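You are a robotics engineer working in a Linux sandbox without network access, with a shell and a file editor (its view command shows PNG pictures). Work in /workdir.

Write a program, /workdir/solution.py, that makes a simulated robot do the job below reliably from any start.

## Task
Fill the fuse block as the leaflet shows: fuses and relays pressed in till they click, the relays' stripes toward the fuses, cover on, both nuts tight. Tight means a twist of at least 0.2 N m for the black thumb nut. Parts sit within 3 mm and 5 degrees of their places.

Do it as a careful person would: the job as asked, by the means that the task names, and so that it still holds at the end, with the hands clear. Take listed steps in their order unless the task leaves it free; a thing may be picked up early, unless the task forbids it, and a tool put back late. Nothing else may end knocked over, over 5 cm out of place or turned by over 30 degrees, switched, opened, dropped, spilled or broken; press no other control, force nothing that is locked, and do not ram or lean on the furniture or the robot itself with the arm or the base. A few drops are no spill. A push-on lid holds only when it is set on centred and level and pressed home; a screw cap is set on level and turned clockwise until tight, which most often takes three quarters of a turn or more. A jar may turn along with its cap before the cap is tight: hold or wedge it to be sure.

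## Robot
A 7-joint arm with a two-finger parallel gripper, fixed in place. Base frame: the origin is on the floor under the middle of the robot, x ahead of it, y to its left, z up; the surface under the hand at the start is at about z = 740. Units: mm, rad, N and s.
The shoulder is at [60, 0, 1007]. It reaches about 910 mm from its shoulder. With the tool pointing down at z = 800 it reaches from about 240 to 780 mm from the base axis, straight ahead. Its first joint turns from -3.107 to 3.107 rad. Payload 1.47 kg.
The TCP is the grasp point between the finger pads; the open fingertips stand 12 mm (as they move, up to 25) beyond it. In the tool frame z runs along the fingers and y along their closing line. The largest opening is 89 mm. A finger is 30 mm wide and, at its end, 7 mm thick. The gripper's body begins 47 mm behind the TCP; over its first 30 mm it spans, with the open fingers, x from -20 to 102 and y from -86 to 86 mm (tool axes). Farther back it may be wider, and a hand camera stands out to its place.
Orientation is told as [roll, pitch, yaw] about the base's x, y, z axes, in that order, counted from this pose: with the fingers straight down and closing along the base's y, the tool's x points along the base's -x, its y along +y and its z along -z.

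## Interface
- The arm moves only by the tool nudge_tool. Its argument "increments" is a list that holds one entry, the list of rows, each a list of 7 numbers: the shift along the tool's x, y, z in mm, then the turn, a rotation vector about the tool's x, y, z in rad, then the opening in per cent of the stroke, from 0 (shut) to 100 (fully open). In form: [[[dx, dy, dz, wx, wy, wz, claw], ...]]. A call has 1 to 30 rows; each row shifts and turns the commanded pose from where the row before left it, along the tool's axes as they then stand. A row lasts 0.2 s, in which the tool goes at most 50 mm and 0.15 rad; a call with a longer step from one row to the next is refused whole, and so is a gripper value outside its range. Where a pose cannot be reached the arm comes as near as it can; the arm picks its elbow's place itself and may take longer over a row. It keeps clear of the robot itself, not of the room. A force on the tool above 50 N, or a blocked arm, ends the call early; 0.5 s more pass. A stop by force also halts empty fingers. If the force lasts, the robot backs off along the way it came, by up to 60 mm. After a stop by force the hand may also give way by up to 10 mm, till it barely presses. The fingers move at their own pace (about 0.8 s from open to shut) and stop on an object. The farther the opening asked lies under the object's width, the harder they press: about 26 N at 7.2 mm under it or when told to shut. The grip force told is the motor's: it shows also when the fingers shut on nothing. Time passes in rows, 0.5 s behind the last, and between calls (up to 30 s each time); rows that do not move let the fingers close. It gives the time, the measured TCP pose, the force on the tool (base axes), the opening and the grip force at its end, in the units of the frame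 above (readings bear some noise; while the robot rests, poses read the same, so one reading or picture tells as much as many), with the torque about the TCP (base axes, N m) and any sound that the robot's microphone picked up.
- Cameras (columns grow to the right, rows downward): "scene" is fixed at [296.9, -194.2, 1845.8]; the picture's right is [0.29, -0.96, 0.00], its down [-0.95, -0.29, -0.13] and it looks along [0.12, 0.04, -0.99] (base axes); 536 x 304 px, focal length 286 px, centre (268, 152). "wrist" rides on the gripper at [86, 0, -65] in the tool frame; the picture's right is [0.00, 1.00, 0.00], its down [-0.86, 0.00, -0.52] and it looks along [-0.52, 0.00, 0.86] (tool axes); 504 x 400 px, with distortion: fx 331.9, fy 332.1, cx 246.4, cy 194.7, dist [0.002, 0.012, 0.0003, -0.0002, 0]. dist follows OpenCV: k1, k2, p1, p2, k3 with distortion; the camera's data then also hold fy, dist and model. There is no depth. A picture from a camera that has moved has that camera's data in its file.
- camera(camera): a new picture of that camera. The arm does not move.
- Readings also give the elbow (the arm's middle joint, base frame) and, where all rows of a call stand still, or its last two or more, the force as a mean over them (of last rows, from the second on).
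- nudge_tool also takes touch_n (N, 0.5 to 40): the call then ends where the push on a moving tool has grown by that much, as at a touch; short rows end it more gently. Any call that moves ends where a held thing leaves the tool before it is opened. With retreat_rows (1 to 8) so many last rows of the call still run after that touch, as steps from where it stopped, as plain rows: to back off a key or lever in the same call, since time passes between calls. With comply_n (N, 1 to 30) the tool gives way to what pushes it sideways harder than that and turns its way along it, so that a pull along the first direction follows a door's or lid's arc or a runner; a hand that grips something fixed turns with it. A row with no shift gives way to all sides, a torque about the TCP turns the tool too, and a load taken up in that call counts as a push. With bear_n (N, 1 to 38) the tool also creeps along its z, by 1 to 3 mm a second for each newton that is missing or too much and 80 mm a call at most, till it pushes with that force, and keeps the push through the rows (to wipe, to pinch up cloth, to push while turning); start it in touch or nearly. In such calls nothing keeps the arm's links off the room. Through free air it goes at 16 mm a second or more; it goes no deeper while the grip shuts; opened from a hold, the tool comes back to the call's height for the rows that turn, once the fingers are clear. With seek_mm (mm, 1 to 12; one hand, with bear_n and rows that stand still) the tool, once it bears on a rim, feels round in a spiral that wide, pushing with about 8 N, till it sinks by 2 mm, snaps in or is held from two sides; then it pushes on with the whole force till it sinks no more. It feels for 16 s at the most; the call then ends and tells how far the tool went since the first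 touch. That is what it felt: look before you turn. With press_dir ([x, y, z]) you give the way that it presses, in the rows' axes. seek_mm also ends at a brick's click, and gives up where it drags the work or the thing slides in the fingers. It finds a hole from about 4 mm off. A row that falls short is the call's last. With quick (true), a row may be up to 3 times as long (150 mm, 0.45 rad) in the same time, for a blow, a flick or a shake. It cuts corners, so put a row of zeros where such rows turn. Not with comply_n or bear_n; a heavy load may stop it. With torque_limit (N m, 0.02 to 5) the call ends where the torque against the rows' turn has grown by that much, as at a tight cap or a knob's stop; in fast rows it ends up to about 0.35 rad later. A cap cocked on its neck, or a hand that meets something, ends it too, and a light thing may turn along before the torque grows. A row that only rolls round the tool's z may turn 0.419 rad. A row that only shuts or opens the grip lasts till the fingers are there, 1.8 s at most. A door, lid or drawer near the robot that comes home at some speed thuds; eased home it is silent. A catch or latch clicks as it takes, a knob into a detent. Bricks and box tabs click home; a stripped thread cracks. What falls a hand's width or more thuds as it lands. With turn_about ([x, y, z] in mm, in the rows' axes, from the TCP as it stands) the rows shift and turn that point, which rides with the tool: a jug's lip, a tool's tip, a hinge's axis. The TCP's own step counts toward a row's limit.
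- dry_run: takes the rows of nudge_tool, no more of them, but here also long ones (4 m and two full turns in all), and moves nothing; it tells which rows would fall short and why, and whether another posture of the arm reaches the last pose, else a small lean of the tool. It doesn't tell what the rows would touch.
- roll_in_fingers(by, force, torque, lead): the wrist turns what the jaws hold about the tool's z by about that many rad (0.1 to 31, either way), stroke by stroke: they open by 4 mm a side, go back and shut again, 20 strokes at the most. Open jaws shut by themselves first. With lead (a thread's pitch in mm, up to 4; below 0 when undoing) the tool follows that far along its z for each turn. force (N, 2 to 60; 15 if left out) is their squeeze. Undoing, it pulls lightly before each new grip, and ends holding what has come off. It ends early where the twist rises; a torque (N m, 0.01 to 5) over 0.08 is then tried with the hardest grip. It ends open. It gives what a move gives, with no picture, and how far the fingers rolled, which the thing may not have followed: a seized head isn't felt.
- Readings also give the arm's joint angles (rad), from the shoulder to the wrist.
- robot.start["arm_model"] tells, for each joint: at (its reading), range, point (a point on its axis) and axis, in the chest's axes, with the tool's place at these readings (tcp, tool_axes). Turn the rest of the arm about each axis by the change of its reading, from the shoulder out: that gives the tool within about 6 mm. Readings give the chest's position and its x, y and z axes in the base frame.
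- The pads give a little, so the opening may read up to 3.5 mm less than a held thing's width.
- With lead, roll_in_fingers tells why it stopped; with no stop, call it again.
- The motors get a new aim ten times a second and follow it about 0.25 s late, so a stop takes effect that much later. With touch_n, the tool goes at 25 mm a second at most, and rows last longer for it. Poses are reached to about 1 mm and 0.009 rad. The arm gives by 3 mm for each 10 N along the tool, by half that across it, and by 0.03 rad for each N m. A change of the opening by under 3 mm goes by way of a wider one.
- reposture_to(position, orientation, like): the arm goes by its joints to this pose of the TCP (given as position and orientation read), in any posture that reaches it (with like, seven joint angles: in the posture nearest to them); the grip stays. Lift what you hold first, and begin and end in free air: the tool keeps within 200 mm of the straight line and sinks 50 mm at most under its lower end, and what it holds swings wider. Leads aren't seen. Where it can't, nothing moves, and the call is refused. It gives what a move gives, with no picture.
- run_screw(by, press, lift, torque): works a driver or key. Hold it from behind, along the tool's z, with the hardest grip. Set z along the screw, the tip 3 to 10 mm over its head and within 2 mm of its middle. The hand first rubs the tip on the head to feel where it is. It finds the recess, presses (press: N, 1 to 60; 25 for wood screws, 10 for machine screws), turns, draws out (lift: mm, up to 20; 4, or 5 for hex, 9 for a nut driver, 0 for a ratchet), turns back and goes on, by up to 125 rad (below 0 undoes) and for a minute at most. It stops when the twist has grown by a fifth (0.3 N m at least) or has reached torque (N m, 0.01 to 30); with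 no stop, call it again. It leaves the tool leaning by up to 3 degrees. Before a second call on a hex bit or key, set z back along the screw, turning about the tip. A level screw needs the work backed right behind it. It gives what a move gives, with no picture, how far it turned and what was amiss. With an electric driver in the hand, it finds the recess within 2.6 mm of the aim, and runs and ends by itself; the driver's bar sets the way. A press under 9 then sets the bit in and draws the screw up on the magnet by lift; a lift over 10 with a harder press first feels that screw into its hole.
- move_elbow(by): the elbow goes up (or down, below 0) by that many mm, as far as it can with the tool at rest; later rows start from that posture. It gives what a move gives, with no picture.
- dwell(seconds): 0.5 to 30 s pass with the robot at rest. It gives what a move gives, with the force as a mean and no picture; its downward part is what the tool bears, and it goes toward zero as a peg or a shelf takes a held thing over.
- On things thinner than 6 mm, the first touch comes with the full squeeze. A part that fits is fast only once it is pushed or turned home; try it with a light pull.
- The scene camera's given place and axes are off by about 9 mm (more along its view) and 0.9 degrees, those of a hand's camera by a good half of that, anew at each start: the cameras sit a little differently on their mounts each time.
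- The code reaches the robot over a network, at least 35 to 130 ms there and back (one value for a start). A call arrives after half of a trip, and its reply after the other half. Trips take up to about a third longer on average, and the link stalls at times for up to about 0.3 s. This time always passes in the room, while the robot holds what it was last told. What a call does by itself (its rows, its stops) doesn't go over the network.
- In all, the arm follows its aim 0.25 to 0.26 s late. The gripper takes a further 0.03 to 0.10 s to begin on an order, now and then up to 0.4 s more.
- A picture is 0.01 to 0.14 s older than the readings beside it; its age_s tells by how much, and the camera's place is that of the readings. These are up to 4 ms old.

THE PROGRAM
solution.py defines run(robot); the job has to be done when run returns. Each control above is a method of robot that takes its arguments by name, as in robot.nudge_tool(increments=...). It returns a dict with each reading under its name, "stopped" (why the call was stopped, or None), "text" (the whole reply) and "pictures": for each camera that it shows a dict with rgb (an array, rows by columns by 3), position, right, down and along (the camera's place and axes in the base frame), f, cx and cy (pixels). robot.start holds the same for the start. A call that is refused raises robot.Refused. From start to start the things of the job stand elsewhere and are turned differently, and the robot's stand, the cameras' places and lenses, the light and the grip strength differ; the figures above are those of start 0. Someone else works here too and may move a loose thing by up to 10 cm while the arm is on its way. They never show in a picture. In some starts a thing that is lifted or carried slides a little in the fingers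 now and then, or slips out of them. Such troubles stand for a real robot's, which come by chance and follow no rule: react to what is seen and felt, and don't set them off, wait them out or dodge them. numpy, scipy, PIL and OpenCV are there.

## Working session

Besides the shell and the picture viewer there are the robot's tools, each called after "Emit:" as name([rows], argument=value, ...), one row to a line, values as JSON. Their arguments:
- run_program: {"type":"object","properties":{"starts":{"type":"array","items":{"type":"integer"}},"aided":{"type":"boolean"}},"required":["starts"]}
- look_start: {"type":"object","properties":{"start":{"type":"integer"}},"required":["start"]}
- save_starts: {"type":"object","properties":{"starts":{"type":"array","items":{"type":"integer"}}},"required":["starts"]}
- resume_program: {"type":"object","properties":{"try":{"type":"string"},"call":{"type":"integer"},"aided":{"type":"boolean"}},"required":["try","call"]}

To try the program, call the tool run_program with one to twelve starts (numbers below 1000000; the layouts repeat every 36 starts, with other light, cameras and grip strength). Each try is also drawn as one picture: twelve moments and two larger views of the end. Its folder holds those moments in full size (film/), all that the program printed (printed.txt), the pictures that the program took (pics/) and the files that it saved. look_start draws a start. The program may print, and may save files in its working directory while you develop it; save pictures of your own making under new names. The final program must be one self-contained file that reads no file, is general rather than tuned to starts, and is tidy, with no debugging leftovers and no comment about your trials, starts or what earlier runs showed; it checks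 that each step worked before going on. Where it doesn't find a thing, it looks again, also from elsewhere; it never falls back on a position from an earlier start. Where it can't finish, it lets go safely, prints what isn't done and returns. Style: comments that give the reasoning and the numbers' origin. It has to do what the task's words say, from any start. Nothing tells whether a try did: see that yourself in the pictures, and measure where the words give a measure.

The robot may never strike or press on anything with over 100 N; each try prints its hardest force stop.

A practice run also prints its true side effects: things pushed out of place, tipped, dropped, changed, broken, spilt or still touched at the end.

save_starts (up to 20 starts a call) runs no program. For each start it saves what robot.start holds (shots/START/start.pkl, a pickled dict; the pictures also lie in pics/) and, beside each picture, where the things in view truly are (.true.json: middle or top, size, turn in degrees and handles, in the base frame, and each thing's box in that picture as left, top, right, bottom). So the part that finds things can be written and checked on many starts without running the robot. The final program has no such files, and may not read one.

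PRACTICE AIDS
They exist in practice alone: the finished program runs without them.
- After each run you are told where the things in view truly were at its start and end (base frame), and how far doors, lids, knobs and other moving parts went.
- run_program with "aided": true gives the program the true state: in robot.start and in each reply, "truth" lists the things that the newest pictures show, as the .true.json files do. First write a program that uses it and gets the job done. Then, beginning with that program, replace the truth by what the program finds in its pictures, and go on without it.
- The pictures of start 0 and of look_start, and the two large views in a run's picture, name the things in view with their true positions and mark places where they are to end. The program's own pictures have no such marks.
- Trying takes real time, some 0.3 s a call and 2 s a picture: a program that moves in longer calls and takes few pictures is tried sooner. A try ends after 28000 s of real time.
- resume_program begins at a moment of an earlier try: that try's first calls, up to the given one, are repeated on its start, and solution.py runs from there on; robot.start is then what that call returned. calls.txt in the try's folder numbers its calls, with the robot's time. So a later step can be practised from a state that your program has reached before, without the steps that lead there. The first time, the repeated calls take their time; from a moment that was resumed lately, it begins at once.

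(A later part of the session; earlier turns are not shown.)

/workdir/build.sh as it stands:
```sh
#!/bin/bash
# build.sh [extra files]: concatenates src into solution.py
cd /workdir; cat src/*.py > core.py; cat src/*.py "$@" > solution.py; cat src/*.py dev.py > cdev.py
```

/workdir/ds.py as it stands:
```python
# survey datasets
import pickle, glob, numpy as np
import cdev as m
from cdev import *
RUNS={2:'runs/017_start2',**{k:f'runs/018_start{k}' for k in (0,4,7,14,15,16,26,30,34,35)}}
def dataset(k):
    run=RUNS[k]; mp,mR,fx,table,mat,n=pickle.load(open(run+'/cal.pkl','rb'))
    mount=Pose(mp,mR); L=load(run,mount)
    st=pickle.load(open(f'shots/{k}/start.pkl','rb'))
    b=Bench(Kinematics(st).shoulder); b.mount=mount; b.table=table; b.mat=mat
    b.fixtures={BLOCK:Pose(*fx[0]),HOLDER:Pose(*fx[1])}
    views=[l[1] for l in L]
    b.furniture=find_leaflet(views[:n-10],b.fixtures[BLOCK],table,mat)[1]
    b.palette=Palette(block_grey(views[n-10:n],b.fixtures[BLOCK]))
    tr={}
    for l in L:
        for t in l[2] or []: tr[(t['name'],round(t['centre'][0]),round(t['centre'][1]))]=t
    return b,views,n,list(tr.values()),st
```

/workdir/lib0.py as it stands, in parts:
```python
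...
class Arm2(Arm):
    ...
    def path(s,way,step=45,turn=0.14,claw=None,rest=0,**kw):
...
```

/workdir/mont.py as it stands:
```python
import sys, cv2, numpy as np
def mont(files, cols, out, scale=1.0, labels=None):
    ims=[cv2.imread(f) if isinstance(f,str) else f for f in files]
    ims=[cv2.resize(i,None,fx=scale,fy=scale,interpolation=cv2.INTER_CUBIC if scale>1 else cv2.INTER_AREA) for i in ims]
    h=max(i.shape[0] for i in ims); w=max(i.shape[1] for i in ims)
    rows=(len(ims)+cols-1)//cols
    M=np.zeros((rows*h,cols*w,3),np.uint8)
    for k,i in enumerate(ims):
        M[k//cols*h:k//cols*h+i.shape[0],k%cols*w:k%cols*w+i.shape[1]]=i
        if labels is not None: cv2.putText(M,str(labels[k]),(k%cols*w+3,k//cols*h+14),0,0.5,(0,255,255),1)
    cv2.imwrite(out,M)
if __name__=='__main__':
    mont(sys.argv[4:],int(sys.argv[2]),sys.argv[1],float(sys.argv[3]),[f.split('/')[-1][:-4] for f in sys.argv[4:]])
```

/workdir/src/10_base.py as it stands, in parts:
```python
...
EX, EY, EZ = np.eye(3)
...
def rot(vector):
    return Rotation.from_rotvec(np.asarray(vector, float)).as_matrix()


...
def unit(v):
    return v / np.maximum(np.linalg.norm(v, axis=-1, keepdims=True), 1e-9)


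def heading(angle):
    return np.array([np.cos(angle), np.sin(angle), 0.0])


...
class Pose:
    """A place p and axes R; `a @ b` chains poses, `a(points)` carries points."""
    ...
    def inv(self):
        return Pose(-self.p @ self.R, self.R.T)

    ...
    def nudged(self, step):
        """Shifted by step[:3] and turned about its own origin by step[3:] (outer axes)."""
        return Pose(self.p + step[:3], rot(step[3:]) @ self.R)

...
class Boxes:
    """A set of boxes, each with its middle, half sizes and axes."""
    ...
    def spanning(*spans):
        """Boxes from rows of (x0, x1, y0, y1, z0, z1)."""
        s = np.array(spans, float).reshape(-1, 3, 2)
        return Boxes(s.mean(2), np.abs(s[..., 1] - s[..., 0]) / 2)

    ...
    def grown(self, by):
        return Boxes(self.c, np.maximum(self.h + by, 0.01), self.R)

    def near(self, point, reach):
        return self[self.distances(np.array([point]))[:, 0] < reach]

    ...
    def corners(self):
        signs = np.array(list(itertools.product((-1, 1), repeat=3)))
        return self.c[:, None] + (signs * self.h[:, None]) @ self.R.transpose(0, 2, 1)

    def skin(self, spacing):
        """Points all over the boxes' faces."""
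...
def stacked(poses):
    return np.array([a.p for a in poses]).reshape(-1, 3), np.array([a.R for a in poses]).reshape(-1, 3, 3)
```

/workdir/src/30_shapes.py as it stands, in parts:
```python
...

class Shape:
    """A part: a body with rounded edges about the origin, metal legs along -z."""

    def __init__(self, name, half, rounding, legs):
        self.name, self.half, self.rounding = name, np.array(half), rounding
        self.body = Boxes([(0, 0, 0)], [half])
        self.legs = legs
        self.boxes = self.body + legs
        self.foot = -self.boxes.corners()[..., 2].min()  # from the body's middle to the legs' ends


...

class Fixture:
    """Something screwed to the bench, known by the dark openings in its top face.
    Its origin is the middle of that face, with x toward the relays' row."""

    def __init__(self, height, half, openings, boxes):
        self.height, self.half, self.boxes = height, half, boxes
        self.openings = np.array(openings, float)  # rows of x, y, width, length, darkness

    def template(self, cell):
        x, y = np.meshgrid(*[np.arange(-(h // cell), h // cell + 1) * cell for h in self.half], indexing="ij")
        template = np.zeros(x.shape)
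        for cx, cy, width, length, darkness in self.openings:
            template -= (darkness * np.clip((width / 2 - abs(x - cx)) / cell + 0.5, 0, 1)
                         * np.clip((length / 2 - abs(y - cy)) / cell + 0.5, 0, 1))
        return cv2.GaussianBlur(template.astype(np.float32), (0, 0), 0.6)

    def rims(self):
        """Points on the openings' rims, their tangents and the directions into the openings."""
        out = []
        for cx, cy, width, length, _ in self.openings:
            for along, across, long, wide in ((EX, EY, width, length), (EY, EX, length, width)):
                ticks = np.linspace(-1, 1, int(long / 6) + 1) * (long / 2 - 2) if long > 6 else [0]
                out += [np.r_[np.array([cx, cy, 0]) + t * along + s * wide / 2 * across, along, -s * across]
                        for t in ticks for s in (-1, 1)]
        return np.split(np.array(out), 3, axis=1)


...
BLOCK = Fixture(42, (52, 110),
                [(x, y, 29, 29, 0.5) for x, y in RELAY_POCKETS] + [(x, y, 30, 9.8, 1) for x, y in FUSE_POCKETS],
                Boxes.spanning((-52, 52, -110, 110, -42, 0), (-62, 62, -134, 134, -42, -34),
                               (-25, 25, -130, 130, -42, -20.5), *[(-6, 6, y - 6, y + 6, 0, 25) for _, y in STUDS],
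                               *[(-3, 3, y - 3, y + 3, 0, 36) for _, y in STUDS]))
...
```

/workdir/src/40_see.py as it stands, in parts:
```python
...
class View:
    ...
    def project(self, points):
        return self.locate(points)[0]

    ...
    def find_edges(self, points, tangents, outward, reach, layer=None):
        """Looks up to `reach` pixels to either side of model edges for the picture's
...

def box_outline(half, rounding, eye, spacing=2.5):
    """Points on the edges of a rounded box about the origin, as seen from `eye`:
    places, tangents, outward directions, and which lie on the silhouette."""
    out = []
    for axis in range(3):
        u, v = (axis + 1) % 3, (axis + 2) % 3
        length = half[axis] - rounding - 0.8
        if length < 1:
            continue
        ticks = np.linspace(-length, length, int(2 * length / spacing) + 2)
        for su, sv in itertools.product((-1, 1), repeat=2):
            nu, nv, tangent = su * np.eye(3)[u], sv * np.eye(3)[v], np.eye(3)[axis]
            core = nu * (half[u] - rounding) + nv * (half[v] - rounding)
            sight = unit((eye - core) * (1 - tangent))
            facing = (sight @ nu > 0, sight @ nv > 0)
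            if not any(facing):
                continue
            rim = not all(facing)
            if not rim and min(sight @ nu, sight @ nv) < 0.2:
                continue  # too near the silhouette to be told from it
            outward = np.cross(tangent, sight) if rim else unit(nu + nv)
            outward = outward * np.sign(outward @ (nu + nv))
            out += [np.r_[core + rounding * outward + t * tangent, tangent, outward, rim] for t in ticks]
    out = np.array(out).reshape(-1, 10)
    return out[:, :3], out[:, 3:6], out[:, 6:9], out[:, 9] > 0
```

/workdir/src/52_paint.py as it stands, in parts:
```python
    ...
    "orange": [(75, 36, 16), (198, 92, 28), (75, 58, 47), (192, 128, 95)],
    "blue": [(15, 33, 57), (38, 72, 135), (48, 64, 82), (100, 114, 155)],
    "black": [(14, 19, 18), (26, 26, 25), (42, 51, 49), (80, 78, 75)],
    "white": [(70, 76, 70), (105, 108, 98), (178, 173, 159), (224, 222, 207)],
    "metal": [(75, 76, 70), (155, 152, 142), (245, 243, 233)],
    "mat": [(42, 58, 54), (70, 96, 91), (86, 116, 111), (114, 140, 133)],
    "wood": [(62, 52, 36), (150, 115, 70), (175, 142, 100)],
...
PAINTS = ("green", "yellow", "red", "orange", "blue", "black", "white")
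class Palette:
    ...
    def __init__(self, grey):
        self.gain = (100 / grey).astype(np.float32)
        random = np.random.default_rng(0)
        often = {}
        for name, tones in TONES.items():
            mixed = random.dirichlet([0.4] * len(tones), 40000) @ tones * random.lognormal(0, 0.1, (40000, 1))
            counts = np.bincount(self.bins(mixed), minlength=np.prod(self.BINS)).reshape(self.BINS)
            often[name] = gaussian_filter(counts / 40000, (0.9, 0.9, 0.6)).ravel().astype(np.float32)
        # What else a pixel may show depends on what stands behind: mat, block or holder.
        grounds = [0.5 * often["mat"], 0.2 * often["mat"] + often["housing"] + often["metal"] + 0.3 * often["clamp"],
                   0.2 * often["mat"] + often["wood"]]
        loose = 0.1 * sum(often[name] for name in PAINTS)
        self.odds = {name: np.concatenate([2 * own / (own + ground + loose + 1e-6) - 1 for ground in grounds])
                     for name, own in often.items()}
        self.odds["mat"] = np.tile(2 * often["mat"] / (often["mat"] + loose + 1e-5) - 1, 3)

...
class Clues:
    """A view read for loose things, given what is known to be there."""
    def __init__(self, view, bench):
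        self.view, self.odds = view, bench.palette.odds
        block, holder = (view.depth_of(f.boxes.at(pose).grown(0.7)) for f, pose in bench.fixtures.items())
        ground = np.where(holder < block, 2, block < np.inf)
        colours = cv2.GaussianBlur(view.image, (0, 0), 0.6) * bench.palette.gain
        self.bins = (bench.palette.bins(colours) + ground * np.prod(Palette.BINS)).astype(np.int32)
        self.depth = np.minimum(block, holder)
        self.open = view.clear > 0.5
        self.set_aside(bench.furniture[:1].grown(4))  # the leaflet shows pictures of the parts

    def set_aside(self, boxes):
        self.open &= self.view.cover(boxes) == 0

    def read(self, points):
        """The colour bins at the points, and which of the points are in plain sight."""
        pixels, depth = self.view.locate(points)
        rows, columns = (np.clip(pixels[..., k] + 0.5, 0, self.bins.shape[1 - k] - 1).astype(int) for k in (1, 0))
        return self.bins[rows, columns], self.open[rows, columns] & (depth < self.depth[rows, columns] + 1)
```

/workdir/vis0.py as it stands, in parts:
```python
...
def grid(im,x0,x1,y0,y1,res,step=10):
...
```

View /workdir/tmp/m.png

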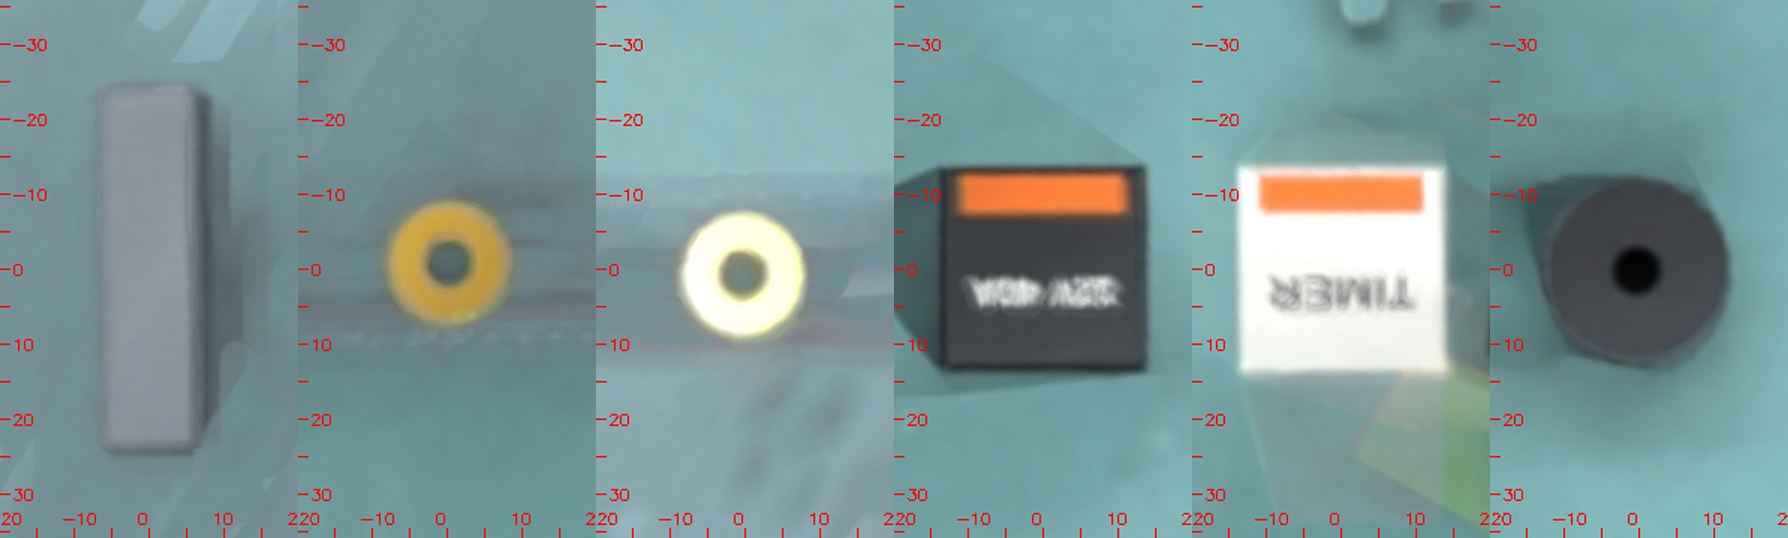

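```bash
cd /workdir && python - <<'EOF'
s=open('src/30_shapes.py').read()
old=s[s.index("class Shape:"):s.index("class Fixture:")]
new='''def grid(xs, ys, zs):
    return np.array(list(itertools.product(xs, ys, zs)), float)


def circle(radius, centre, count):
    return np.array([centre + radius * heading(2 * np.pi * k / count) for k in range(count)])


class Shape:
    """A loose thing: a body about the origin, to grip it by, and `others`, the rest of it.
    marks: points that tell which way round it is, as (tone, points, weight, the way they face).
    rings: circular edges about z, as (centre, radius, whether the far half shows too)."""

    def __init__(self, name, half, others=Boxes(), marks=(), rings=(), turned=False):
        self.name, self.half, self.marks, self.rings, self.turned = name, np.array(half), marks, rings, turned
        self.body = Boxes([(0, 0, 0)], [half])
        self.boxes = self.body + others
        self.corners = self.boxes.corners().reshape(-1, 3)
        self.foot = -self.corners[:, 2].min()  # from the body's middle down to what it stands on
        # Points just under the body's skin show its paint from every side.
        inner = self.half - 0.9
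        self.core = (np.r_[circle(inner[0], inner[2] * EZ, 16), circle(inner[0], -inner[2] * EZ, 16)] if turned
                     else Boxes([(0, 0, 0)], [inner]).skin(0.9 * inner.max()))

    def outline(self, eye):
        """Points on the edges seen from `eye`, their tangents, outward directions and weights."""
        rows = [] if self.turned else box_outline(self.half, 0.4, eye)
        for centre, radius, whole in self.rings:
            rows += [np.r_[centre + radius * out, np.cross(EZ, out), out, 1.0]
                     for out in circle(1, np.zeros(3), 12 + int(radius))
                     if whole or out @ unit(eye - centre - radius * out) > 0.1]
        rows = np.array(rows).reshape(-1, 10)
        return rows[:, :3], rows[:, 3:6], rows[:, 6:9], rows[:, 9]


def box_outline(half, rounding, eye):
    """Rows for Shape.outline. An edge between two faces in view is fainter than the silhouette."""
    rows = []
    for axis, su, sv in itertools.product(range(3), (-1, 1), (-1, 1)):
        tangent, nu, nv = np.roll(np.eye(3), -axis, 0) * [[1], [su], [sv]]
        core = (nu + nv) * (half - rounding)
        sight = unit((eye - core) * (1 - tangent))
        most, least = max(sight @ nu, sight @ nv), min(sight @ nu, sight @ nv)
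        if most < 0 or 0 < least < 0.05:
            continue
        outward = np.cross(tangent, sight) if least <= 0 else unit(nu + nv)
        outward = outward * np.sign(outward @ (nu + nv))
        rows += [np.r_[core + rounding * outward + t * tangent, tangent, outward, 1.0 if least <= 0 else 0.5]
                 for t in np.linspace(-1, 1, int(half[axis] / 1.5) + 1) * (half[axis] - 1.8)]
    return rows


# Fuses and relays have their legs along -z; a relay's stripe lies toward -x.
FUSE = Shape("fuse", (14.55, 4.4, 11.0),
             Boxes.spanning((4.1, 12.25, -0.5, 0.5, -22.6, -11), (-12.25, -4.1, -0.5, 0.5, -22.6, -11)),
             [("metal", grid((-10, -6.3, 6.3, 10), [0], (-20.5, -17, -13.5)), 0.4, None)])
RELAY = Shape("relay", (14, 14, 14.2),
              Boxes.spanning((8.2, 9.8, -3.15, 3.15, -26.2, -14), (-11.2, -4.9, -0.8, 0.8, -26.2, -14),
                             (-3.15, 3.15, 7.6, 9.2, -26.2, -14), (-3.15, 3.15, -9.2, -7.6, -26.2, -14)),
              [("metal", np.r_[grid((9, -8), [0], (-23.5, -20.5)), grid([0], (-8.4, 8.4), (-23.5, -20.5))], 0.25, None),
               ("orange", grid((-11.3, -9.1), (-9, -3, 3, 9), [14.3]), 0.5, EZ)])
NUT = Shape("nut", (13, 13, 7.5), turned=True,
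            rings=[(7.3 * EZ, 12.7, True), (7.5 * EZ, 3.3, True), (-7.2 * EZ, 12.8, False)])
EYELETS = np.array([(96, 0, -8.5), (-96, 0, -8.5)])
COVER = Shape("cover", (25, 7, 9), Boxes.spanning((-110, 110, -52, 52, -37, -8.5)),
              [("brass", np.concatenate([circle(6, centre, 8) for centre in EYELETS]), 1.0, None)],
              [(centre, radius, True) for centre in EYELETS for radius in (3.5, 8.5)])


class Thing:
    def __init__(self, shape, paint, pose):
        self.shape, self.paint, self.pose = shape, paint, pose
        self.kind = shape, paint
        self.fitted = False  # whether it is in its place on the block

    def __str__(self):
        return f"{self.paint} {self.shape.name}"

    @property
    def boxes(self):
        return self.shape.boxes.at(self.pose)


'''
s=s.replace(old,new); open('src/30_shapes.py','w').write(s)
s=open('src/40_see.py').read()
s=s[:s.index("def box_outline(")]; open('src/40_see.py','w').write(s)
s=open('src/52_paint.py').read()
s=s.replace('''    "metal":''','''    "grey": [(36, 41, 41), (55, 56, 55), (108, 107, 108)],
    "brass": [(120, 95, 40), (205, 160, 55), (235, 225, 150), (225, 222, 200)],
    "metal":''')
s=s.replace("bench.furniture[:1].grown(4)","bench.furniture[:2].grown(3)")
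open('src/52_paint.py','w').write(s)
EOF
cat > src/54_find.py <<'EOF'
# ---------------------------------------------------------------- finding the loose things

CUBE_TURNS = Rotation.create_group("O").as_matrix()  # the 24 ways to lay a box


def support(shape, paint, p, R, clues):
    """How well each of many poses fits the colours: their sum, in which a view that
    shows the whole body in its paint counts 1, and the number of views that show the body."""
    marks = [(paint, shape.core, 1.0, None), *shape.marks]
    points = np.concatenate([mark[1] for mark in marks]) @ R.transpose(0, 2, 1) + p[:, None]
    cuts = np.cumsum([len(mark[1]) for mark in marks])[:-1]
    total, shown = np.zeros(len(p)), np.zeros(len(p))
    for clue in clues:
        bins, seen = (np.split(a, cuts, axis=1) for a in clue.read(points))
        shown += seen[0].mean(1)
        for k, (tone, _, weight, facing) in enumerate(marks):
            odds = clue.odds[tone][bins[k]]
            if k == 0:  # legs and stripe may be in front of the body
                for other, *_ in shape.marks:
                    odds = np.maximum(odds, 0.5 * clue.odds[other][bins[k]] - 0.5)
            elif facing is None:  # and the body in front of the legs
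                odds = np.maximum(odds, 0.5 * clue.odds[paint][bins[k]] - 0.5)
            else:
                weight = weight * np.clip(4 * ((R @ facing) * unit(clue.view.eye - p)).sum(1) - 0.6, 0, 1)
            total += weight * (odds * seen[k]).mean(1)
    return total, shown


def best_pose(shape, paint, near, clues, table):
    """A random search for the pose with the most support, from all the ways to lie on a level."""
    random = np.random.default_rng(0)
    tumbles = shape in (FUSE, RELAY)
    headings = rot(np.outer(np.arange(0, 90 if tumbles else 180, 15 if tumbles else 2), np.radians(EZ)))
    R = (headings[:, None] @ (CUBE_TURNS if tumbles else np.eye(3))).reshape(-1, 3, 3)
    resting = np.c_[np.tile(near[:2], (len(R), 1)), table - (shape.corners @ R[:, 2].T).min(0)]
    p, R = np.r_[resting, np.tile(near, (len(R), 1))], np.r_[R, R]
    for spread in (3, 3, 2.5, 2, 2, 1.5, 1.5, 1, 1, 0.7, 0.5, 0.3):
        sunk = np.maximum(table - 1 - p[:, 2] - (shape.corners @ R[:, 2].T).min(0), 0)
        total, shown = support(shape, paint, p, R, clues)
        # Nothing reaches into the table, and most things lie level.
        keep = np.argsort(shown * (0.05 * sunk - 0.02 * (np.abs(R[:, 2]).max(1) > 0.9999)) - total)[:int(8 + 10 * spread)]
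        parents = keep[random.integers(0, len(keep), 300)]
        free = np.c_[np.ones((300, 2)), random.random(300) < 0.6]
        turns = random.normal(0, spread / np.abs(shape.corners).max() * 1.5, (300, 3)) * (free[:, ::-1][:, [0, 0, 1]] * (tumbles, tumbles, 1))
        children = rot(turns) @ R[parents]
        if tumbles:
            children[:60] = children[:60] @ CUBE_TURNS[random.integers(0, 24, 60)]
        p = np.r_[p[keep], p[parents] + random.normal(0, 0.7 * spread, (300, 3)) * free]
        R = np.r_[R[keep], children]
    return Pose(p[0], R[0])


def fit_edges(shape, pose, sights, slack, reaches=(2.5, 1.5, 1.0)):
    """Moves a shape till its edges lie on the pictures' edges. sights: views, each with a test of which
    points it shows; slack: how far each coordinate may plausibly go (mm, in the outer axes; turns at
    20 mm); reaches: how far to look for an edge (mm). Returns the pose and the share of edges met."""
    def placed(x):
        return pose.nudged(x * slack / (1, 1, 1, 20, 20, 20))

    def misses(x, marks):
        at = placed(x)
        return np.concatenate([((view.project(at(points)) - pixels) * normals).sum(1) * weights
                               for view, points, pixels, normals, weights in marks] + [0.5 * x])

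    x = np.zeros(6)
    for reach in reaches:
        at, marks, count = placed(x), [], 0
        for view, shows in sights:
            points, tangents, outward, weights = shape.outline(at.inv()(view.eye))
            scale = view.focal[0] / np.linalg.norm(view.eye - at.p)
            pixels, normals, strength = view.find_edges(at(points), tangents @ at.R.T, outward @ at.R.T,
                                                        max(1.5, reach * scale))
            shown = shows(at(points))
            good = shown & (strength > 7)
            count += shown.sum()
            marks.append((view, points[good], pixels[good], normals[good], weights[good]))
        fit = least_squares(misses, x, args=(marks,), loss="cauchy", f_scale=0.5, xtol=1e-4, ftol=1e-4)
        x = fit.x
    return placed(x), (np.abs(fit.fun[:-6]) < 0.9).sum() / max(count, 1)


def levelled(R):
    """The nearest way to lie with one axis plumb, and the angle to it."""
    k = np.abs(R[2]).argmax()
    turn = np.cross(R[:, k] * np.sign(R[2, k]), EZ)
    return rot(unit(turn) * np.arcsin(np.linalg.norm(turn))) @ R, np.arcsin(np.linalg.norm(turn))


class Finder:
    """Reads a few views together."""

    def __init__(self, views, bench):
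        self.bench = bench
        self.clues = [Clues(view, bench) for view in views]

    def facing(self, point):
        """The views that show a place, nearest first."""
        around = point + grid((-10, 10), (-10, 10), (0, 8))
        clues = [clue for clue in self.clues if clue.read(around)[1].mean() > 0.2]
        return sorted(clues, key=lambda clue: np.linalg.norm(clue.view.eye - point))[:8]

    def judge(self, thing, clues):
        """The mean support that a thing has, and from how many views."""
        total, shown = support(thing.shape, thing.paint, *stacked([thing.pose]), clues)
        return total[0] / max(shown[0], 0.1), shown[0]

    def sharpen(self, thing, clues):
        """Fits a thing to the edges; one that is nearly level is taken to be level."""
        shape, table = thing.shape, self.bench.table
        sights = [(clue.view, lambda points, clue=clue: clue.read(points)[1]) for clue in clues]
        lean = 3.0 * (shape in (FUSE, RELAY))
        pose, met = fit_edges(shape, thing.pose, sights, np.array([2, 2, 2, lean, lean, 3]))
        R, angle = levelled(pose.R)
        if angle < 0.07:
            height = pose.p[2] + (shape.corners @ R[2]).min() - table
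            resting = abs(height) < 1.5
            pose, met = fit_edges(shape, Pose(pose.p - resting * height * EZ, R), sights,
                                  np.array([2, 2, 0 if resting else 2, 0, 0, 3]), (1.0,))
        thing.pose = pose
        return met

    def seeds(self, middle, reach):
        """For each paint, the places where all views agree on it, best first."""
        ticks = [np.arange(-r, r + 1, 4.0) for r in reach]
        cells = grid(*ticks, (5, 14, 25, 37, 50)).reshape(len(ticks[0]), len(ticks[1]), -1, 3)
        cells = Pose([*middle.p[:2], self.bench.table], middle.R)(cells).astype(np.float32)
        sums, count = {paint: np.zeros(cells.shape[:3]) for paint in PAINTS + ("grey",)}, 0
        for clue in self.clues:
            bins, seen = clue.read(cells)
            count = count + seen
            for paint, total in sums.items():
                total[seen] += clue.odds[paint][bins[seen]]
        seeds = {}
        for paint, total in sums.items():
            score = gaussian_filter(np.where(count > 1, total / (count + 0.3), -0.3), (1.0, 1.0, 0))
            peak = (score > 0.1) & (score == maximum_filter(score, (7, 7, 9)))
            seeds[paint] = cells[peak][np.argsort(-score[peak])].astype(float)
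        return seeds

    def explain(self, shape, paint, near):
        """The thing of this kind at a place, if there is one."""
        clues = self.facing(near)
        if len(clues) < 2:
            return None
        thing = Thing(shape, paint, best_pose(shape, paint, near, clues, self.bench.table))
        thing.before = self.judge(thing, clues)
        if thing.before[0] < 0.3:
            return None
        thing.met = self.sharpen(thing, clues)
        thing.after = self.judge(thing, clues)
        return thing

    def claim(self, thing):
        for clue in self.clues:
            clue.set_aside(thing.boxes.grown(0.7))


EOF
./build.sh; cat > tmp/det.py <<'EOF'
import sys; sys.path.insert(0,'/workdir')
from ds import *
from mont import mont
KINDS=[(RELAY,p) for p in ('blue','black','white')]+[(FUSE,p) for p in PAINTS[:5]]+[(COVER,'grey'),(NUT,'black')]
def mid(t):
    c=t.shape.corners; return t.pose((c.min(0)+c.max(0))/2)
for k in eval(sys.argv[1]):
    b,v,n,tr,st=dataset(k); t0=time.time()
    F=Finder(v[n-10:],b); B=b.fixtures[BLOCK]
    S=F.seeds(B@Pose((-60,-50,0)),(290,580)); t1=time.time()
    print('==',k,{p:len(s) for p,s in S.items()},round(t1-t0,1))
    left=[t for t in tr if t['name'].split()[-1] in('fuse','relay','nut','cover')]
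    for sh,paint in KINDS:
        for s in S[paint]:
            th=F.explain(sh,paint,s)
            if th is None: continue
            m=[t for t in left if t['name'].endswith(sh.name) and (t['name'].startswith(paint) or sh is COVER) and np.linalg.norm(mid(th)-t['centre'])<8]
            ok=th.after[0]>.5 and th.met>.6
            if m:
                left.remove(m[0]); t=m[0]; e=mid(th)-t['centre']; tilt=np.degrees(np.arccos(th.pose.R[2,2]))
                if len(sys.argv)>2 or not ok or abs(tilt-t['tilt'])>3 or np.abs(e-[.7,.7,.5]).max()>1.5 or th.met<.7 or th.after[0]<.75: print('%-13s'%th,'e',e.round(1),'tilt %d/%d'%(tilt,t['tilt']),np.array([*th.before,*th.after,th.met]),'' if ok else 'REJECTED')
            else: print('   false %-13s'%th,mid(th).round(),np.array([*th.before,*th.after,th.met]),'ACCEPTED' if ok else '')
            if ok: F.claim(th)
    print('missing',[(t['name'],t['centre'],t['tilt']) for t in left],round(time.time()-t1,1))
EOF
python tmp/det.py "[30]" v
```

```text
== 30 {'green': 2, 'yellow': 3, 'red': 1, 'orange': 7, 'blue': 2, 'black': 9, 'white': 19, 'grey': 15} 0.8
blue relay    e [-2.1  0.1  5.3] tilt 164/32 [0.39 5.09 0.32 5.25 0.36] REJECTED
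   false black relay   [ 727. -525.  769.] [0.46 5.18 0.43 5.11 0.57] 
black relay   e [-1.4 -0.8  0.7] tilt 0/0 [0.86 6.68 0.83 6.68 0.91] 
   false black relay   [ 205. -622.  774.] [ 0.65  1.25 -0.01  1.32  0.2 ] 
   false black relay   [ 596. -278.  769.] [ 0.63  0.5  -0.28  0.07  0.96] 
   false black relay   [ 534. -319.  759.] [0.53 0.86 0.3  0.82 0.3 ] 
white relay   e [-1.4 -0.7  0.7] tilt 0/0 [1.17 5.75 1.1  5.95 0.97] 
   false white relay   [629. 104. 798.] [0.36 2.   0.07 2.   0.17] 
   false white relay   [ 237. -837.  750.] [0.96 1.8  0.92 1.95 0.25] 
   false white relay   [ 232. -836.  750.] [0.99 1.73 0.89 1.91 0.21] 
   false white relay   [ 240. -837.  750.] [0.99 1.71 0.89 1.93 0.2 ] 
   false white relay   [ 255. -832.  755.] [0.92 1.79 0.86 1.79 0.19] 
   false white relay   [ 800. -369.  762.] [1.06 0.66 0.97 0.62 0.39] 
   false white relay   [ 206. -697.  793.] [0.99 2.   1.01 1.93 0.22] 
   false white relay   [ 199. -706.  787.] [0.97 1.98 0.97 1.95 0.05] 
   false white relay   [ 215. -528.  803.] [0.92 1.98 0.73 2.04 0.08] 
green fuse    e [-0.9 -0.7  0.9] tilt 90/90 [1.05 6.62 1.02 6.54 0.88] 
green fuse    e [-0.4 -1.   0.9] tilt 90/90 [1.05 6.38 0.96 6.42 0.81] 
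yellow fuse   e [-1.2 -0.4  0.9] tilt 90/90 [1.05 7.   0.98 7.   0.81] 
yellow fuse   e [-0.5 -0.7  0.9] tilt 90/90 [1.06 6.54 1.02 6.54 0.87] 
red fuse      e [-1.7 -1.   0.9] tilt 90/90 [1.1  4.   1.01 4.   0.92] 
orange fuse   e [-1.3 -0.9  0.9] tilt 90/90 [1.15 6.79 1.11 6.75 0.83] 
orange fuse   e [-1.5 -0.9  0.9] tilt 90/90 [0.97 5.96 0.86 6.08 0.85] 
   false orange fuse   [ 388. -859.  763.] [0.63 1.   0.63 1.   0.  ] 
   false orange fuse   [ 358. -850.  763.] [0.56 1.   0.56 1.   0.  ] 
   false orange fuse   [ 335. -831.  766.] [0.45 1.17 0.45 1.17 0.  ] 
blue fuse     e [-1.6 -1.   0.9] tilt 90/90 [0.83 4.   0.8  4.   0.9 ] 
   false blue fuse     [ 581. -360.  759.] [0.7  5.88 0.64 5.88 0.3 ] 
grey cover    e [-0.6 -0.2  0.5] tilt 0/0 [1.62 3.44 1.5  3.44 0.91] 
   false black nut     [ 726. -527.  762.] [0.7  5.12 0.66 5.   0.21] 
black nut     e [-1.3 -0.6  1. ] tilt 0/0 [0.36 5.78 0.3  5.78 0.79] REJECTED
   false black nut     [ 201. -615.  758.] [0.48 1.34 0.17 1.69 0.17] 
   false black nut     [ 529. -324.  758.] [0.5  1.44 0.17 1.72 0.33] 
missing [('black relay', [728.0, -525.0, 760.0], 0), ('black thumb nut', [363.0, 91.0, 747.0], 0)] 4.3
```

```bash
cd /workdir && python - <<'EOF'
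s=open('src/54_find.py').read()
old=s[s.index("def best_pose("):s.index("def fit_edges(")]
new='''def best_pose(shape, paint, near, clues, table):
    """A random search for the pose with the most support. Each way to lie first finds its own
    place; then the better ones breed, by ever smaller steps."""
    random = np.random.default_rng(SEED)
    tumbles = shape in (FUSE, RELAY)
    headings = rot(np.outer(np.arange(0, 90, 18) if tumbles else np.arange(0, 180, 1.5), np.radians(EZ)))
    R = (headings[:, None] @ (CUBE_TURNS if tumbles else np.eye(3))).reshape(-1, 3, 3)
    count = len(R)

    def merit(p, R):
        """Nothing reaches into the table, and most things lie level."""
        sunk = np.maximum(table - 1 - p[:, 2] - (shape.corners @ R[:, 2].T).min(0), 0)
        total, shown = support(shape, paint, p, R, clues)
        return total - shown * (0.05 * sunk - 0.03 * (np.abs(R[:, 2]).max(1) > 0.9999))

    resting = np.c_[np.tile(near[:2], (count, 1)), table - (shape.corners @ R[:, 2].T).min(0)]
    p, R = np.r_[resting, np.tile(near, (count, 1))], np.r_[R, R]
    loose = np.arange(2 * count) >= count  # the first half stay level on the table
    merits = merit(p, R)
    for step, spread in enumerate(np.geomspace(6, 0.3, ROUNDS)):
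        if step > 5:
            best = np.argsort(-merits)[random.integers(0, int(20 * spread) + 2, count)]
            worst = np.argsort(merits)[:count]
            p[worst], R[worst], merits[worst], loose[worst] = p[best], R[best], merits[best], loose[best]
        free = loose | (random.random(2 * count) < 0.3)
        shifts, turns = random.normal(0, spread, (2, 2 * count, 3)) * (random.random((2, 2 * count, 1)) < 0.75)
        shifts[:, 2] *= free
        turns[:, :2] *= free[:, None] * tumbles
        new_p, new_R = p + 0.7 * shifts, rot(1.3 * turns / np.abs(shape.corners).max()) @ R
        if tumbles and step > 5:
            new_R[::4] = new_R[::4] @ CUBE_TURNS[random.integers(0, 24, len(new_R[::4]))]
        new = merit(new_p, new_R)
        better = new > merits
        p[better], R[better], merits[better] = new_p[better], new_R[better], new[better]
    return Pose(p[merits.argmax()], R[merits.argmax()])


SEED, ROUNDS = 0, 24
'''
s=s.replace(old,new); open('src/54_find.py','w').write(s)
s=open('src/52_paint.py').read()
s=s.replace('(42, 51, 49), (80, 78, 75)]','(42, 51, 49), (88, 86, 82)]')
open('src/52_paint.py','w').write(s)
EOF
./build.sh; sed -i "s/(NUT,'black')/(NUT,'grey')/; s/            else: print('   false/            elif th.met>.45 and th.after[1]>1.2 and th.after[0]>.3: print('   false/" tmp/det.py; python tmp/det.py "list(RUNS)"
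```

```text
== 2 {'green': 2, 'yellow': 4, 'red': 1, 'orange': 4, 'blue': 2, 'black': 27, 'white': 11, 'grey': 15} 0.9
white relay   e [-1.1  0.4  0.7] tilt 0/0 [1.26 7.36 1.21 7.39 0.96] 
   false white relay   [ -3. 433. 789.] [1.03 1.2  1.   1.29 0.52] 
green fuse    e [-0.9  0.   0.9] tilt 90/90 [1.06 7.21 0.97 7.25 0.92] 
yellow fuse   e [-1.5  0.3 -0. ] tilt 95/99 [0.83 6.79 0.76 6.75 0.85] 
red fuse      e [-0.9  0.5  0.5] tilt 90/91 [0.82 7.33 0.79 7.33 0.9 ] 
orange fuse   e [-1.2  0.3  0.4] tilt 0/0 [0.73 7.08 0.69 7.08 0.9 ] 
blue fuse     e [-1.1 -0.1  0.9] tilt 90/90 [0.76 2.29 0.59 2.25 0.91] 
   false grey nut      [240. 626. 748.] [0.43 3.   0.36 3.   0.77] 
missing [('blue relay', [861.0, 353.0, 760.0], 0), ('black thumb nut', [428.0, 335.0, 747.0], 0), ('black thumb nut', [241.0, 626.0, 747.0], 0)] 7.5
== 0 {'green': 2, 'yellow': 4, 'red': 1, 'orange': 4, 'blue': 2, 'black': 30, 'white': 20, 'grey': 15} 0.8
blue relay    e [1.  1.3 0.6] tilt 90/90 [0.54 6.48 0.47 6.52 0.89] REJECTED
black relay   e [0.6 0.8 0.8] tilt 0/0 [0.73 3.91 0.66 3.95 0.92] 
   false white relay   [ 374. -295.  773.] [0.67 4.34 0.55 4.45 0.91] ACCEPTED
   false blue fuse     [ 439. -515.  764.] [0.78 6.29 0.75 6.13 0.57] 
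   false grey nut      [398.  78. 748.] [0.39 3.16 0.34 3.16 0.78] 
missing [('white relay', [374.0, -296.0, 760.0], 0), ('black thumb nut', [402.0, -81.0, 747.0], 0), ('black thumb nut', [397.0, 77.0, 747.0], 0)] 7.8
== 4 {'green': 2, 'yellow': 4, 'red': 1, 'orange': 3, 'blue': 4, 'black': 19, 'white': 22, 'grey': 17} 0.8
blue relay    e [-1.  -0.2  0.6] tilt 0/0 [0.7  4.52 0.44 4.55 0.94] REJECTED
   false blue relay    [ 601. -496.  773.] [0.49 4.55 0.42 4.54 0.93] /workdir/tmp/det.py:20: RuntimeWarning: invalid value encountered in arccos
  left.remove(m[0]); t=m[0]; e=mid(th)-t['centre']; tilt=np.degrees(np.arccos(th.pose.R[2,2]))
Traceback (most recent call last):
  File "/workdir/tmp/det.py", line 21, in <module>
    if len(sys.argv)>2 or not ok or abs(tilt-t['tilt'])>3 or np.abs(e-[.7,.7,.5]).max()>1.5 or th.met<.7 or th.after[0]<.75: print('%-13s'%th,'e',e.round(1),'tilt %d/%d'%(tilt,t['tilt']),np.array([*th.before,*th.after,th.met]),'' if ok else 'REJECTED')
                                                                                                                                                             ~~~~~~~~~~~~^~~~~~~~~~~~~~~~~
ValueError: cannot convert float NaN to integer
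```

```bash
cd /workdir && cat > tmp/ev2.py <<'EOF'
import sys; sys.path.insert(0,'/workdir')
from ds import *
from mont import mont
ims=[]
for k,nm,paint in eval(sys.argv[1]):
    b,v,n,tr,st=dataset(k); F=Finder(v[n-10:],b)
    c0=np.array([t for t in tr if nm in t['name']][0]['centre'])
    for c in F.facing(c0)[:5]:
        x=c.view; u=x.project(c0); s=np.linalg.norm(x.eye-c0)/332*180/60
        M=np.array([[s,0,90-s*u[0]],[0,s,90-s*u[1]]])
        ims.append(cv2.warpAffine(x.rgb[...,::-1],M,(180,180),flags=cv2.INTER_NEAREST))
        o=np.stack([c.odds[p][c.bins] for p in ('metal',paint,'orange')],-1)
        ims.append(cv2.warpAffine(((o+1)*127).astype(np.uint8),M,(180,180),flags=cv2.INTER_NEAREST))
    while len(ims)%10: ims.append(ims[-1]*0)
mont(ims,10,'tmp/m.png',1.0)
EOF
python tmp/ev2.py "[(0,'nut','grey'),(30,'nut','black'),(0,'blue relay','blue'),(4,'blue relay','blue'),(30,'black relay','black'),(0,'white relay','white')]"
```

```text
(no output)
```

View /workdir/tmp/m.png

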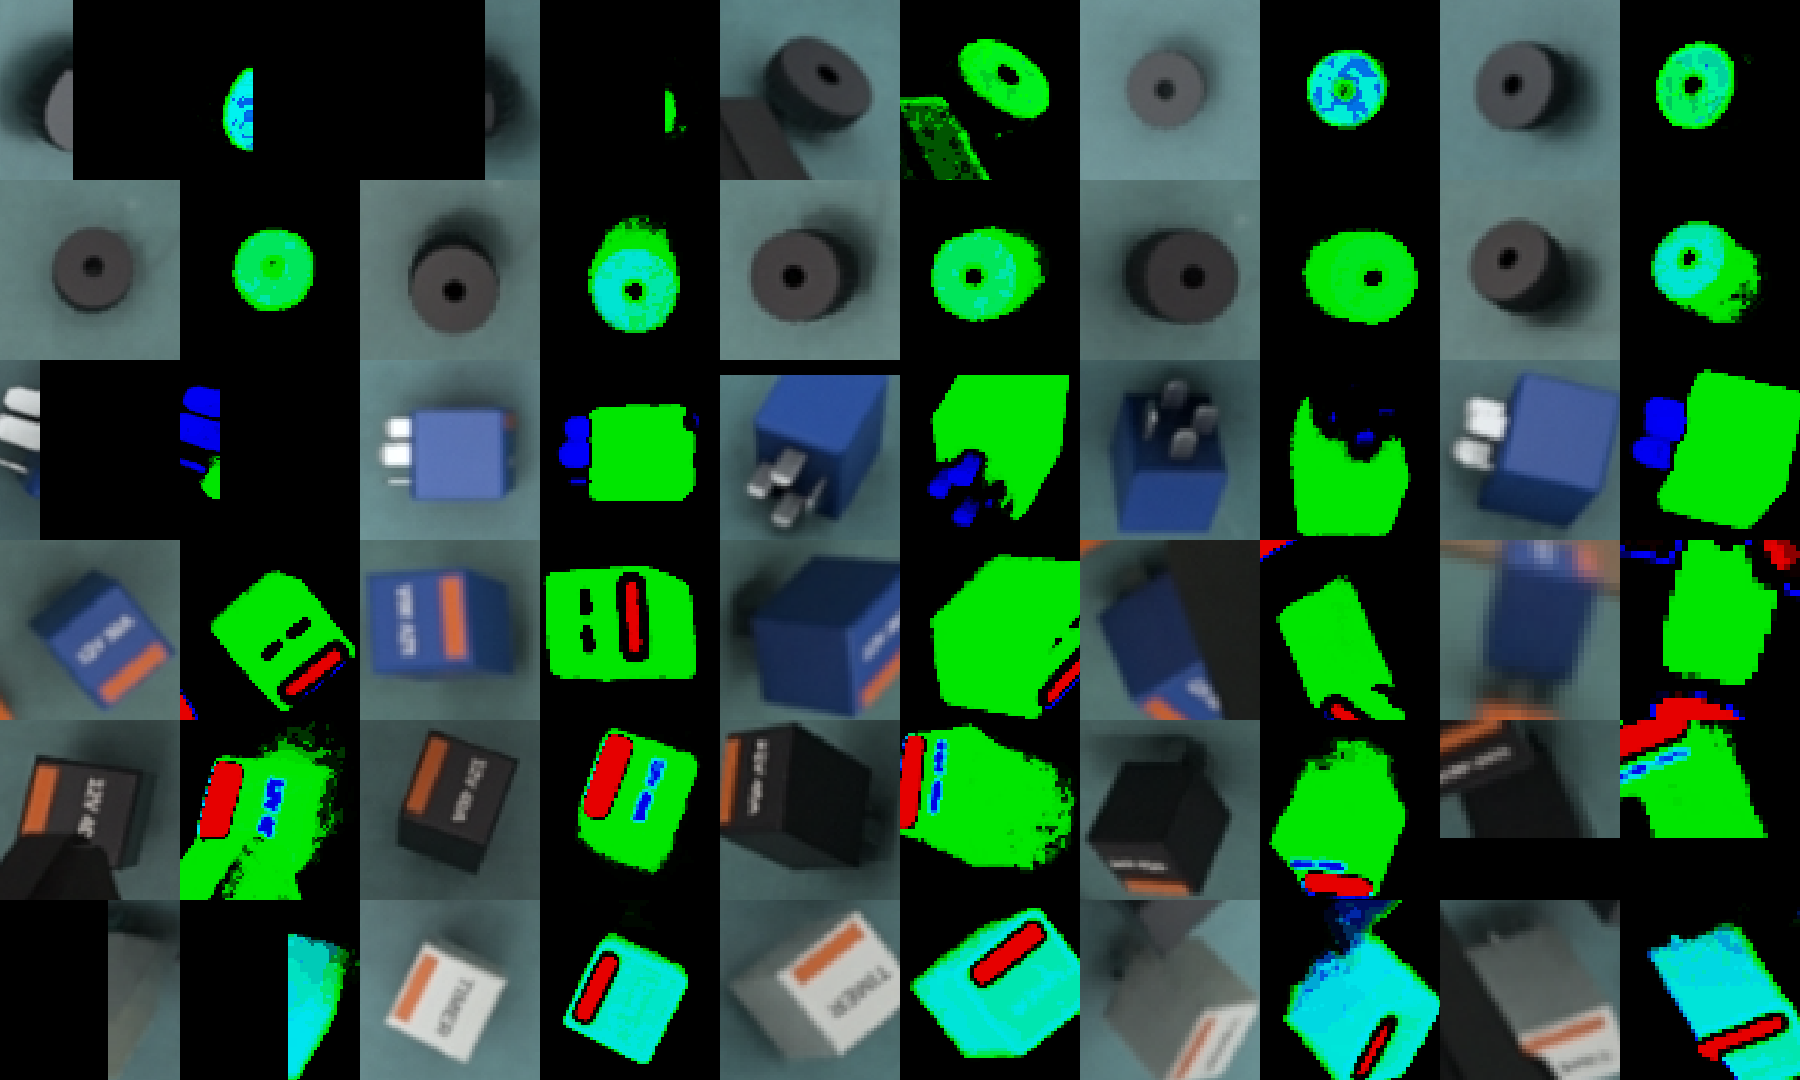

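```bash
cd /workdir && python - <<'EOF'
s=open('src/52_paint.py').read()
s=s.replace('"blue": [(15, 33, 57),','"blue": [(10, 21, 35),')
s=s.replace('"black": [(14, 19, 18), (26, 26, 25), (42, 51, 49), (88, 86, 82)]','"black": [(9, 12, 12), (26, 26, 25), (40, 48, 47), (94, 92, 90)]')
s=s.replace('"metal": [(75, 76, 70),','"metal": [(40, 43, 40),')
s=s.replace("np.concatenate([2 * own / (own + ground + loose + 1e-6) - 1 for ground in grounds])","np.concatenate([(own - ground - loose - 1e-6) / (own + ground + loose + 3e-6)\n                                           for ground in grounds])")
s=s.replace('"mat": [(42, 58, 54),','"mat": [(30, 42, 40),')
open('src/52_paint.py','w').write(s)
s=open('src/54_find.py').read()
s=s.replace('''        thing.met = self.sharpen(thing, clues)
''','''        thing.met = self.sharpen(thing, clues)
        if shape in (FUSE, RELAY):  # the edges alone don't tell which way round it is
            R = thing.pose.R @ CUBE_TURNS[np.abs(np.abs(CUBE_TURNS) @ shape.half - shape.half).max(1) < 1]
            thing.pose = Pose(thing.pose.p, R[merit(shape, paint, np.tile(thing.pose.p, (len(R), 1)), R, clues, self.bench.table).argmax()])
''')
old=s[s.index("    def merit(p, R):"):s.index("    resting = np.c_")]
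s=s.replace(old,'')
s=s.replace("merit(p, R)\n","merit(shape, paint, p, R, clues, table)\n").replace("merit(new_p, new_R)","merit(shape, paint, new_p, new_R, clues, table)")
s=s.replace("def best_pose(",'''def merit(shape, paint, p, R, clues, table):
    """The support, bearing in mind that nothing reaches into the table and most things lie level on it."""
    above = p[:, 2] + (shape.corners @ R[:, 2].T).min(0) - table
    total, shown = support(shape, paint, p, R, clues)
    return total + shown * (0.05 * np.minimum(above + 1, 0) - 0.005 * np.clip(above, 0, 12)
                            + 0.03 * (np.abs(R[:, 2]).max(1) > 0.9999))


def best_pose(''')
open('src/54_find.py','w').write(s)
EOF
./build.sh; sed -i "s/(NUT,'grey')/(NUT,'black')/; s/np.arccos(th.pose.R\[2,2\])/np.arccos(np.clip(th.pose.R[2,2],-1,1))/; s/np.abs(e-\[.7,.7,.5\]).max()>1.5/np.abs(e).max()>2/; s/th.after\[0\]<.75/th.after[0]<.65/" tmp/det.py; python tmp/det.py "list(RUNS)"
```

```text
== 2 {'green': 2, 'yellow': 4, 'red': 1, 'orange': 9, 'blue': 2, 'black': 27, 'white': 13, 'grey': 14} 0.9
black relay   e [-0.6  0.2  0.7] tilt 0/0 [0.74 5.23 0.62 5.25 0.96] 
yellow fuse   e [-1.5  0.3 -0.1] tilt 95/99 [0.82 6.21 0.78 6.75 0.84] 
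black nut     e [-1.  -0.1  1. ] tilt 0/0 [0.43 7.69 0.39 7.69 0.85] REJECTED
black nut     e [-1.2 -0.2  1. ] tilt 0/0 [0.52 3.   0.48 3.   0.76] REJECTED
missing [('blue relay', [861.0, 353.0, 760.0], 0)] 8.9
== 0 {'green': 2, 'yellow': 4, 'red': 1, 'orange': 4, 'blue': 2, 'black': 26, 'white': 26, 'grey': 15} 0.8
black relay   e [0.6 0.8 0.8] tilt 0/0 [0.58 3.91 0.51 3.95 0.92] 
white relay   e [-1.  -0.2  6.6] tilt 174/0 [0.66 4.68 0.65 4.7  0.47] REJECTED
black nut     e [0.8 0.5 1.1] tilt 0/0 [0.36 5.19 0.24 5.19 0.8 ] REJECTED
black nut     e [0.5 0.7 1.1] tilt 0/0 [0.4  3.16 0.34 3.16 0.78] REJECTED
missing [] 8.9
== 4 {'green': 2, 'yellow': 4, 'red': 1, 'orange': 5, 'blue': 4, 'black': 21, 'white': 26, 'grey': 17} 0.7
blue relay    e [-1.  -0.2  0.6] tilt 0/0 [0.83 4.5  0.61 4.55 0.94] 
black relay   e [-1.5 -0.1  0.6] tilt 0/0 [0.6  6.23 0.56 6.21 0.85] 
black relay   e [-1.2 -0.6  0.6] tilt 0/0 [0.54 5.57 0.4  5.7  0.9 ] REJECTED
white relay   e [-1.7 -0.2  7.7] tilt 169/0 [0.71 3.98 0.68 3.98 0.58] REJECTED
green fuse    e [-0.4 -0.   2.5] tilt 90/90 [1.18 5.62 1.11 5.67 0.78] 
yellow fuse   e [-1.7 -0.4  1. ] tilt 85/90 [1.03 7.   1.03 6.92 0.78] 
orange fuse   e [-0.4  0.4  0.4] tilt 85/90 [0.91 4.29 0.83 4.25 0.79] 
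blue fuse     e [-1.6 -0.9  0.8] tilt 90/90 [0.64 3.58 0.53 3.58 0.81] 
black nut     e [-1.  -0.4  0.9] tilt 0/0 [0.39 6.84 0.32 6.84 0.75] REJECTED
missing [('black thumb nut', [522.0, 111.0, 747.0], 0)] 8.6
== 7 {'green': 2, 'yellow': 3, 'red': 1, 'orange': 8, 'blue': 2, 'black': 19, 'white': 16, 'grey': 17} 0.7
black relay   e [-0.4  1.3  0.6] tilt 0/0 [0.56 4.98 0.42 5.04 0.79] REJECTED
black nut     e [0.6 1.8 0.9] tilt 0/0 [0.34 5.53 0.27 5.47 0.69] REJECTED
missing [('blue blade fuse', [415.0, -580.0, 748.0], 68), ('black thumb nut', [399.0, -187.0, 747.0], 0)] 7.5
== 14 {'green': 2, 'yellow': 4, 'red': 1, 'orange': 3, 'blue': 2, 'black': 20, 'white': 15, 'grey': 13} 0.7
black relay   e [0.4 0.5 0.3] tilt 0/0 [0.61 3.66 0.46 3.62 0.9 ] REJECTED
   false white relay   [ 693. -177.  760.] [1.   6.66 0.97 6.62 0.61] ACCEPTED
black nut     e [-0.2  1.   0.6] tilt 0/0 [0.32 4.22 0.24 4.19 0.76] REJECTED
black nut     e [0.  0.8 0.6] tilt 0/0 [0.34 5.   0.21 5.   0.75] REJECTED
missing [('white relay', [689.0, -183.0, 754.0], 90)] 8.3
== 15 {'green': 2, 'yellow': 2, 'red': 1, 'orange': 21, 'blue': 3, 'black': 23, 'white': 17, 'grey': 19} 0.7
black relay   e [3.5 3.5 3.5] tilt 172/76 [0.62 6.48 0.6  6.39 0.6 ] 
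black relay   e [0.4 0.  0.6] tilt 0/0 [0.55 3.77 0.38 3.84 0.88] REJECTED
   false black relay   [ 516. -485.  806.] [0.68 1.34 0.67 1.23 0.45] 
black nut     e [ 1.2 -0.4  0.9] tilt 0/0 [0.4  7.75 0.34 7.69 0.83] REJECTED
black nut     e [ 0.3 -0.6  0.9] tilt 0/0 [0.34 3.31 0.27 3.28 0.74] REJECTED
missing [] 7.9
== 16 {'green': 2, 'yellow': 3, 'red': 1, 'orange': 4, 'blue': 2, 'black': 30, 'white': 20, 'grey': 14} 0.7
green fuse    e [-2.2  0.5  0.9] tilt 90/90 [0.9  7.08 0.84 7.08 0.92] 
green fuse    e [-2.4  1.1  0.9] tilt 90/90 [1.06 4.   1.02 4.   0.91] 
blue fuse     e [1.2 2.3 1.9] tilt 79/103 [0.67 6.17 0.55 6.21 0.37] REJECTED
black nut     e [-1.3  0.3  1. ] tilt 0/0 [0.33 7.5  0.28 7.38 0.78] REJECTED
black nut     e [-1.   0.3  1. ] tilt 0/0 [0.55 3.   0.44 3.   0.79] REJECTED
missing [] 8.7
== 26 {'green': 2, 'yellow': 3, 'red': 1, 'orange': 14, 'blue': 2, 'black': 19, 'white': 23, 'grey': 13} 0.7
black relay   e [ 0.5 -0.9  0.8] tilt 0/0 [0.72 5.7  0.61 5.73 0.83] 
orange fuse   e [ 1.8 -0.   1. ] tilt 86/90 [1.05 6.88 1.01 6.75 0.91] 
black nut     e [ 1.6 -0.6  1.1] tilt 0/0 [0.38 5.88 0.27 5.84 0.82] REJECTED
missing [('black thumb nut', [566.0, 30.0, 747.0], 0)] 8.5
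== 30 {'green': 2, 'yellow': 4, 'red': 1, 'orange': 7, 'blue': 2, 'black': 16, 'white': 18, 'grey': 14} 0.7
blue relay    e [-3.2  2.5  1.2] tilt 175/32 [0.47 4.79 0.42 4.87 0.32] REJECTED
   false black relay   [ 602. -158.  769.] [0.5  1.04 0.31 1.27 0.97] 
missing [('black thumb nut', [483.0, -28.0, 747.0], 0), ('black thumb nut', [363.0, 91.0, 747.0], 0)] 7.8
== 34 {'green': 2, 'yellow': 4, 'red': 1, 'orange': 16, 'blue': 2, 'black': 23, 'white': 15, 'grey': 15} 0.7
blue relay    e [0.5 0.5 0.8] tilt 0/0 [0.79 6.77 0.64 6.8  0.93] 
black relay   e [0.6 1.3 0.8] tilt 0/0 [0.46 5.59 0.4  5.57 0.9 ] REJECTED
   false black relay   [ 585. -458.  804.] [0.48 1.38 0.31 1.41 0.45] 
black nut     e [0.7 0.4 1.1] tilt 0/0 [0.44 8.   0.37 8.   0.78] REJECTED
black nut     e [0.8 0.7 1.1] tilt 0/0 [0.37 6.47 0.27 6.47 0.76] REJECTED
missing [('black relay', [572.0, 52.0, 768.0], 0)] 9.3
== 35 {'green': 2, 'yellow': 4, 'red': 1, 'orange': 8, 'blue': 2, 'black': 19, 'white': 26, 'grey': 14} 0.7
black relay   e [ 4.9 -1.5  1.1] tilt 15/0 [0.68 6.23 0.58 6.34 0.44] REJECTED
orange fuse   e [0.6 0.8 4.3] tilt 107/90 [0.72 6.21 0.68 6.12 0.47] REJECTED
black nut     e [ 1.2 -0.1  0.9] tilt 0/0 [0.31 5.25 0.18 5.25 0.8 ] REJECTED
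missing [('black thumb nut', [409.0, 254.0, 747.0], 0)] 8.4
```

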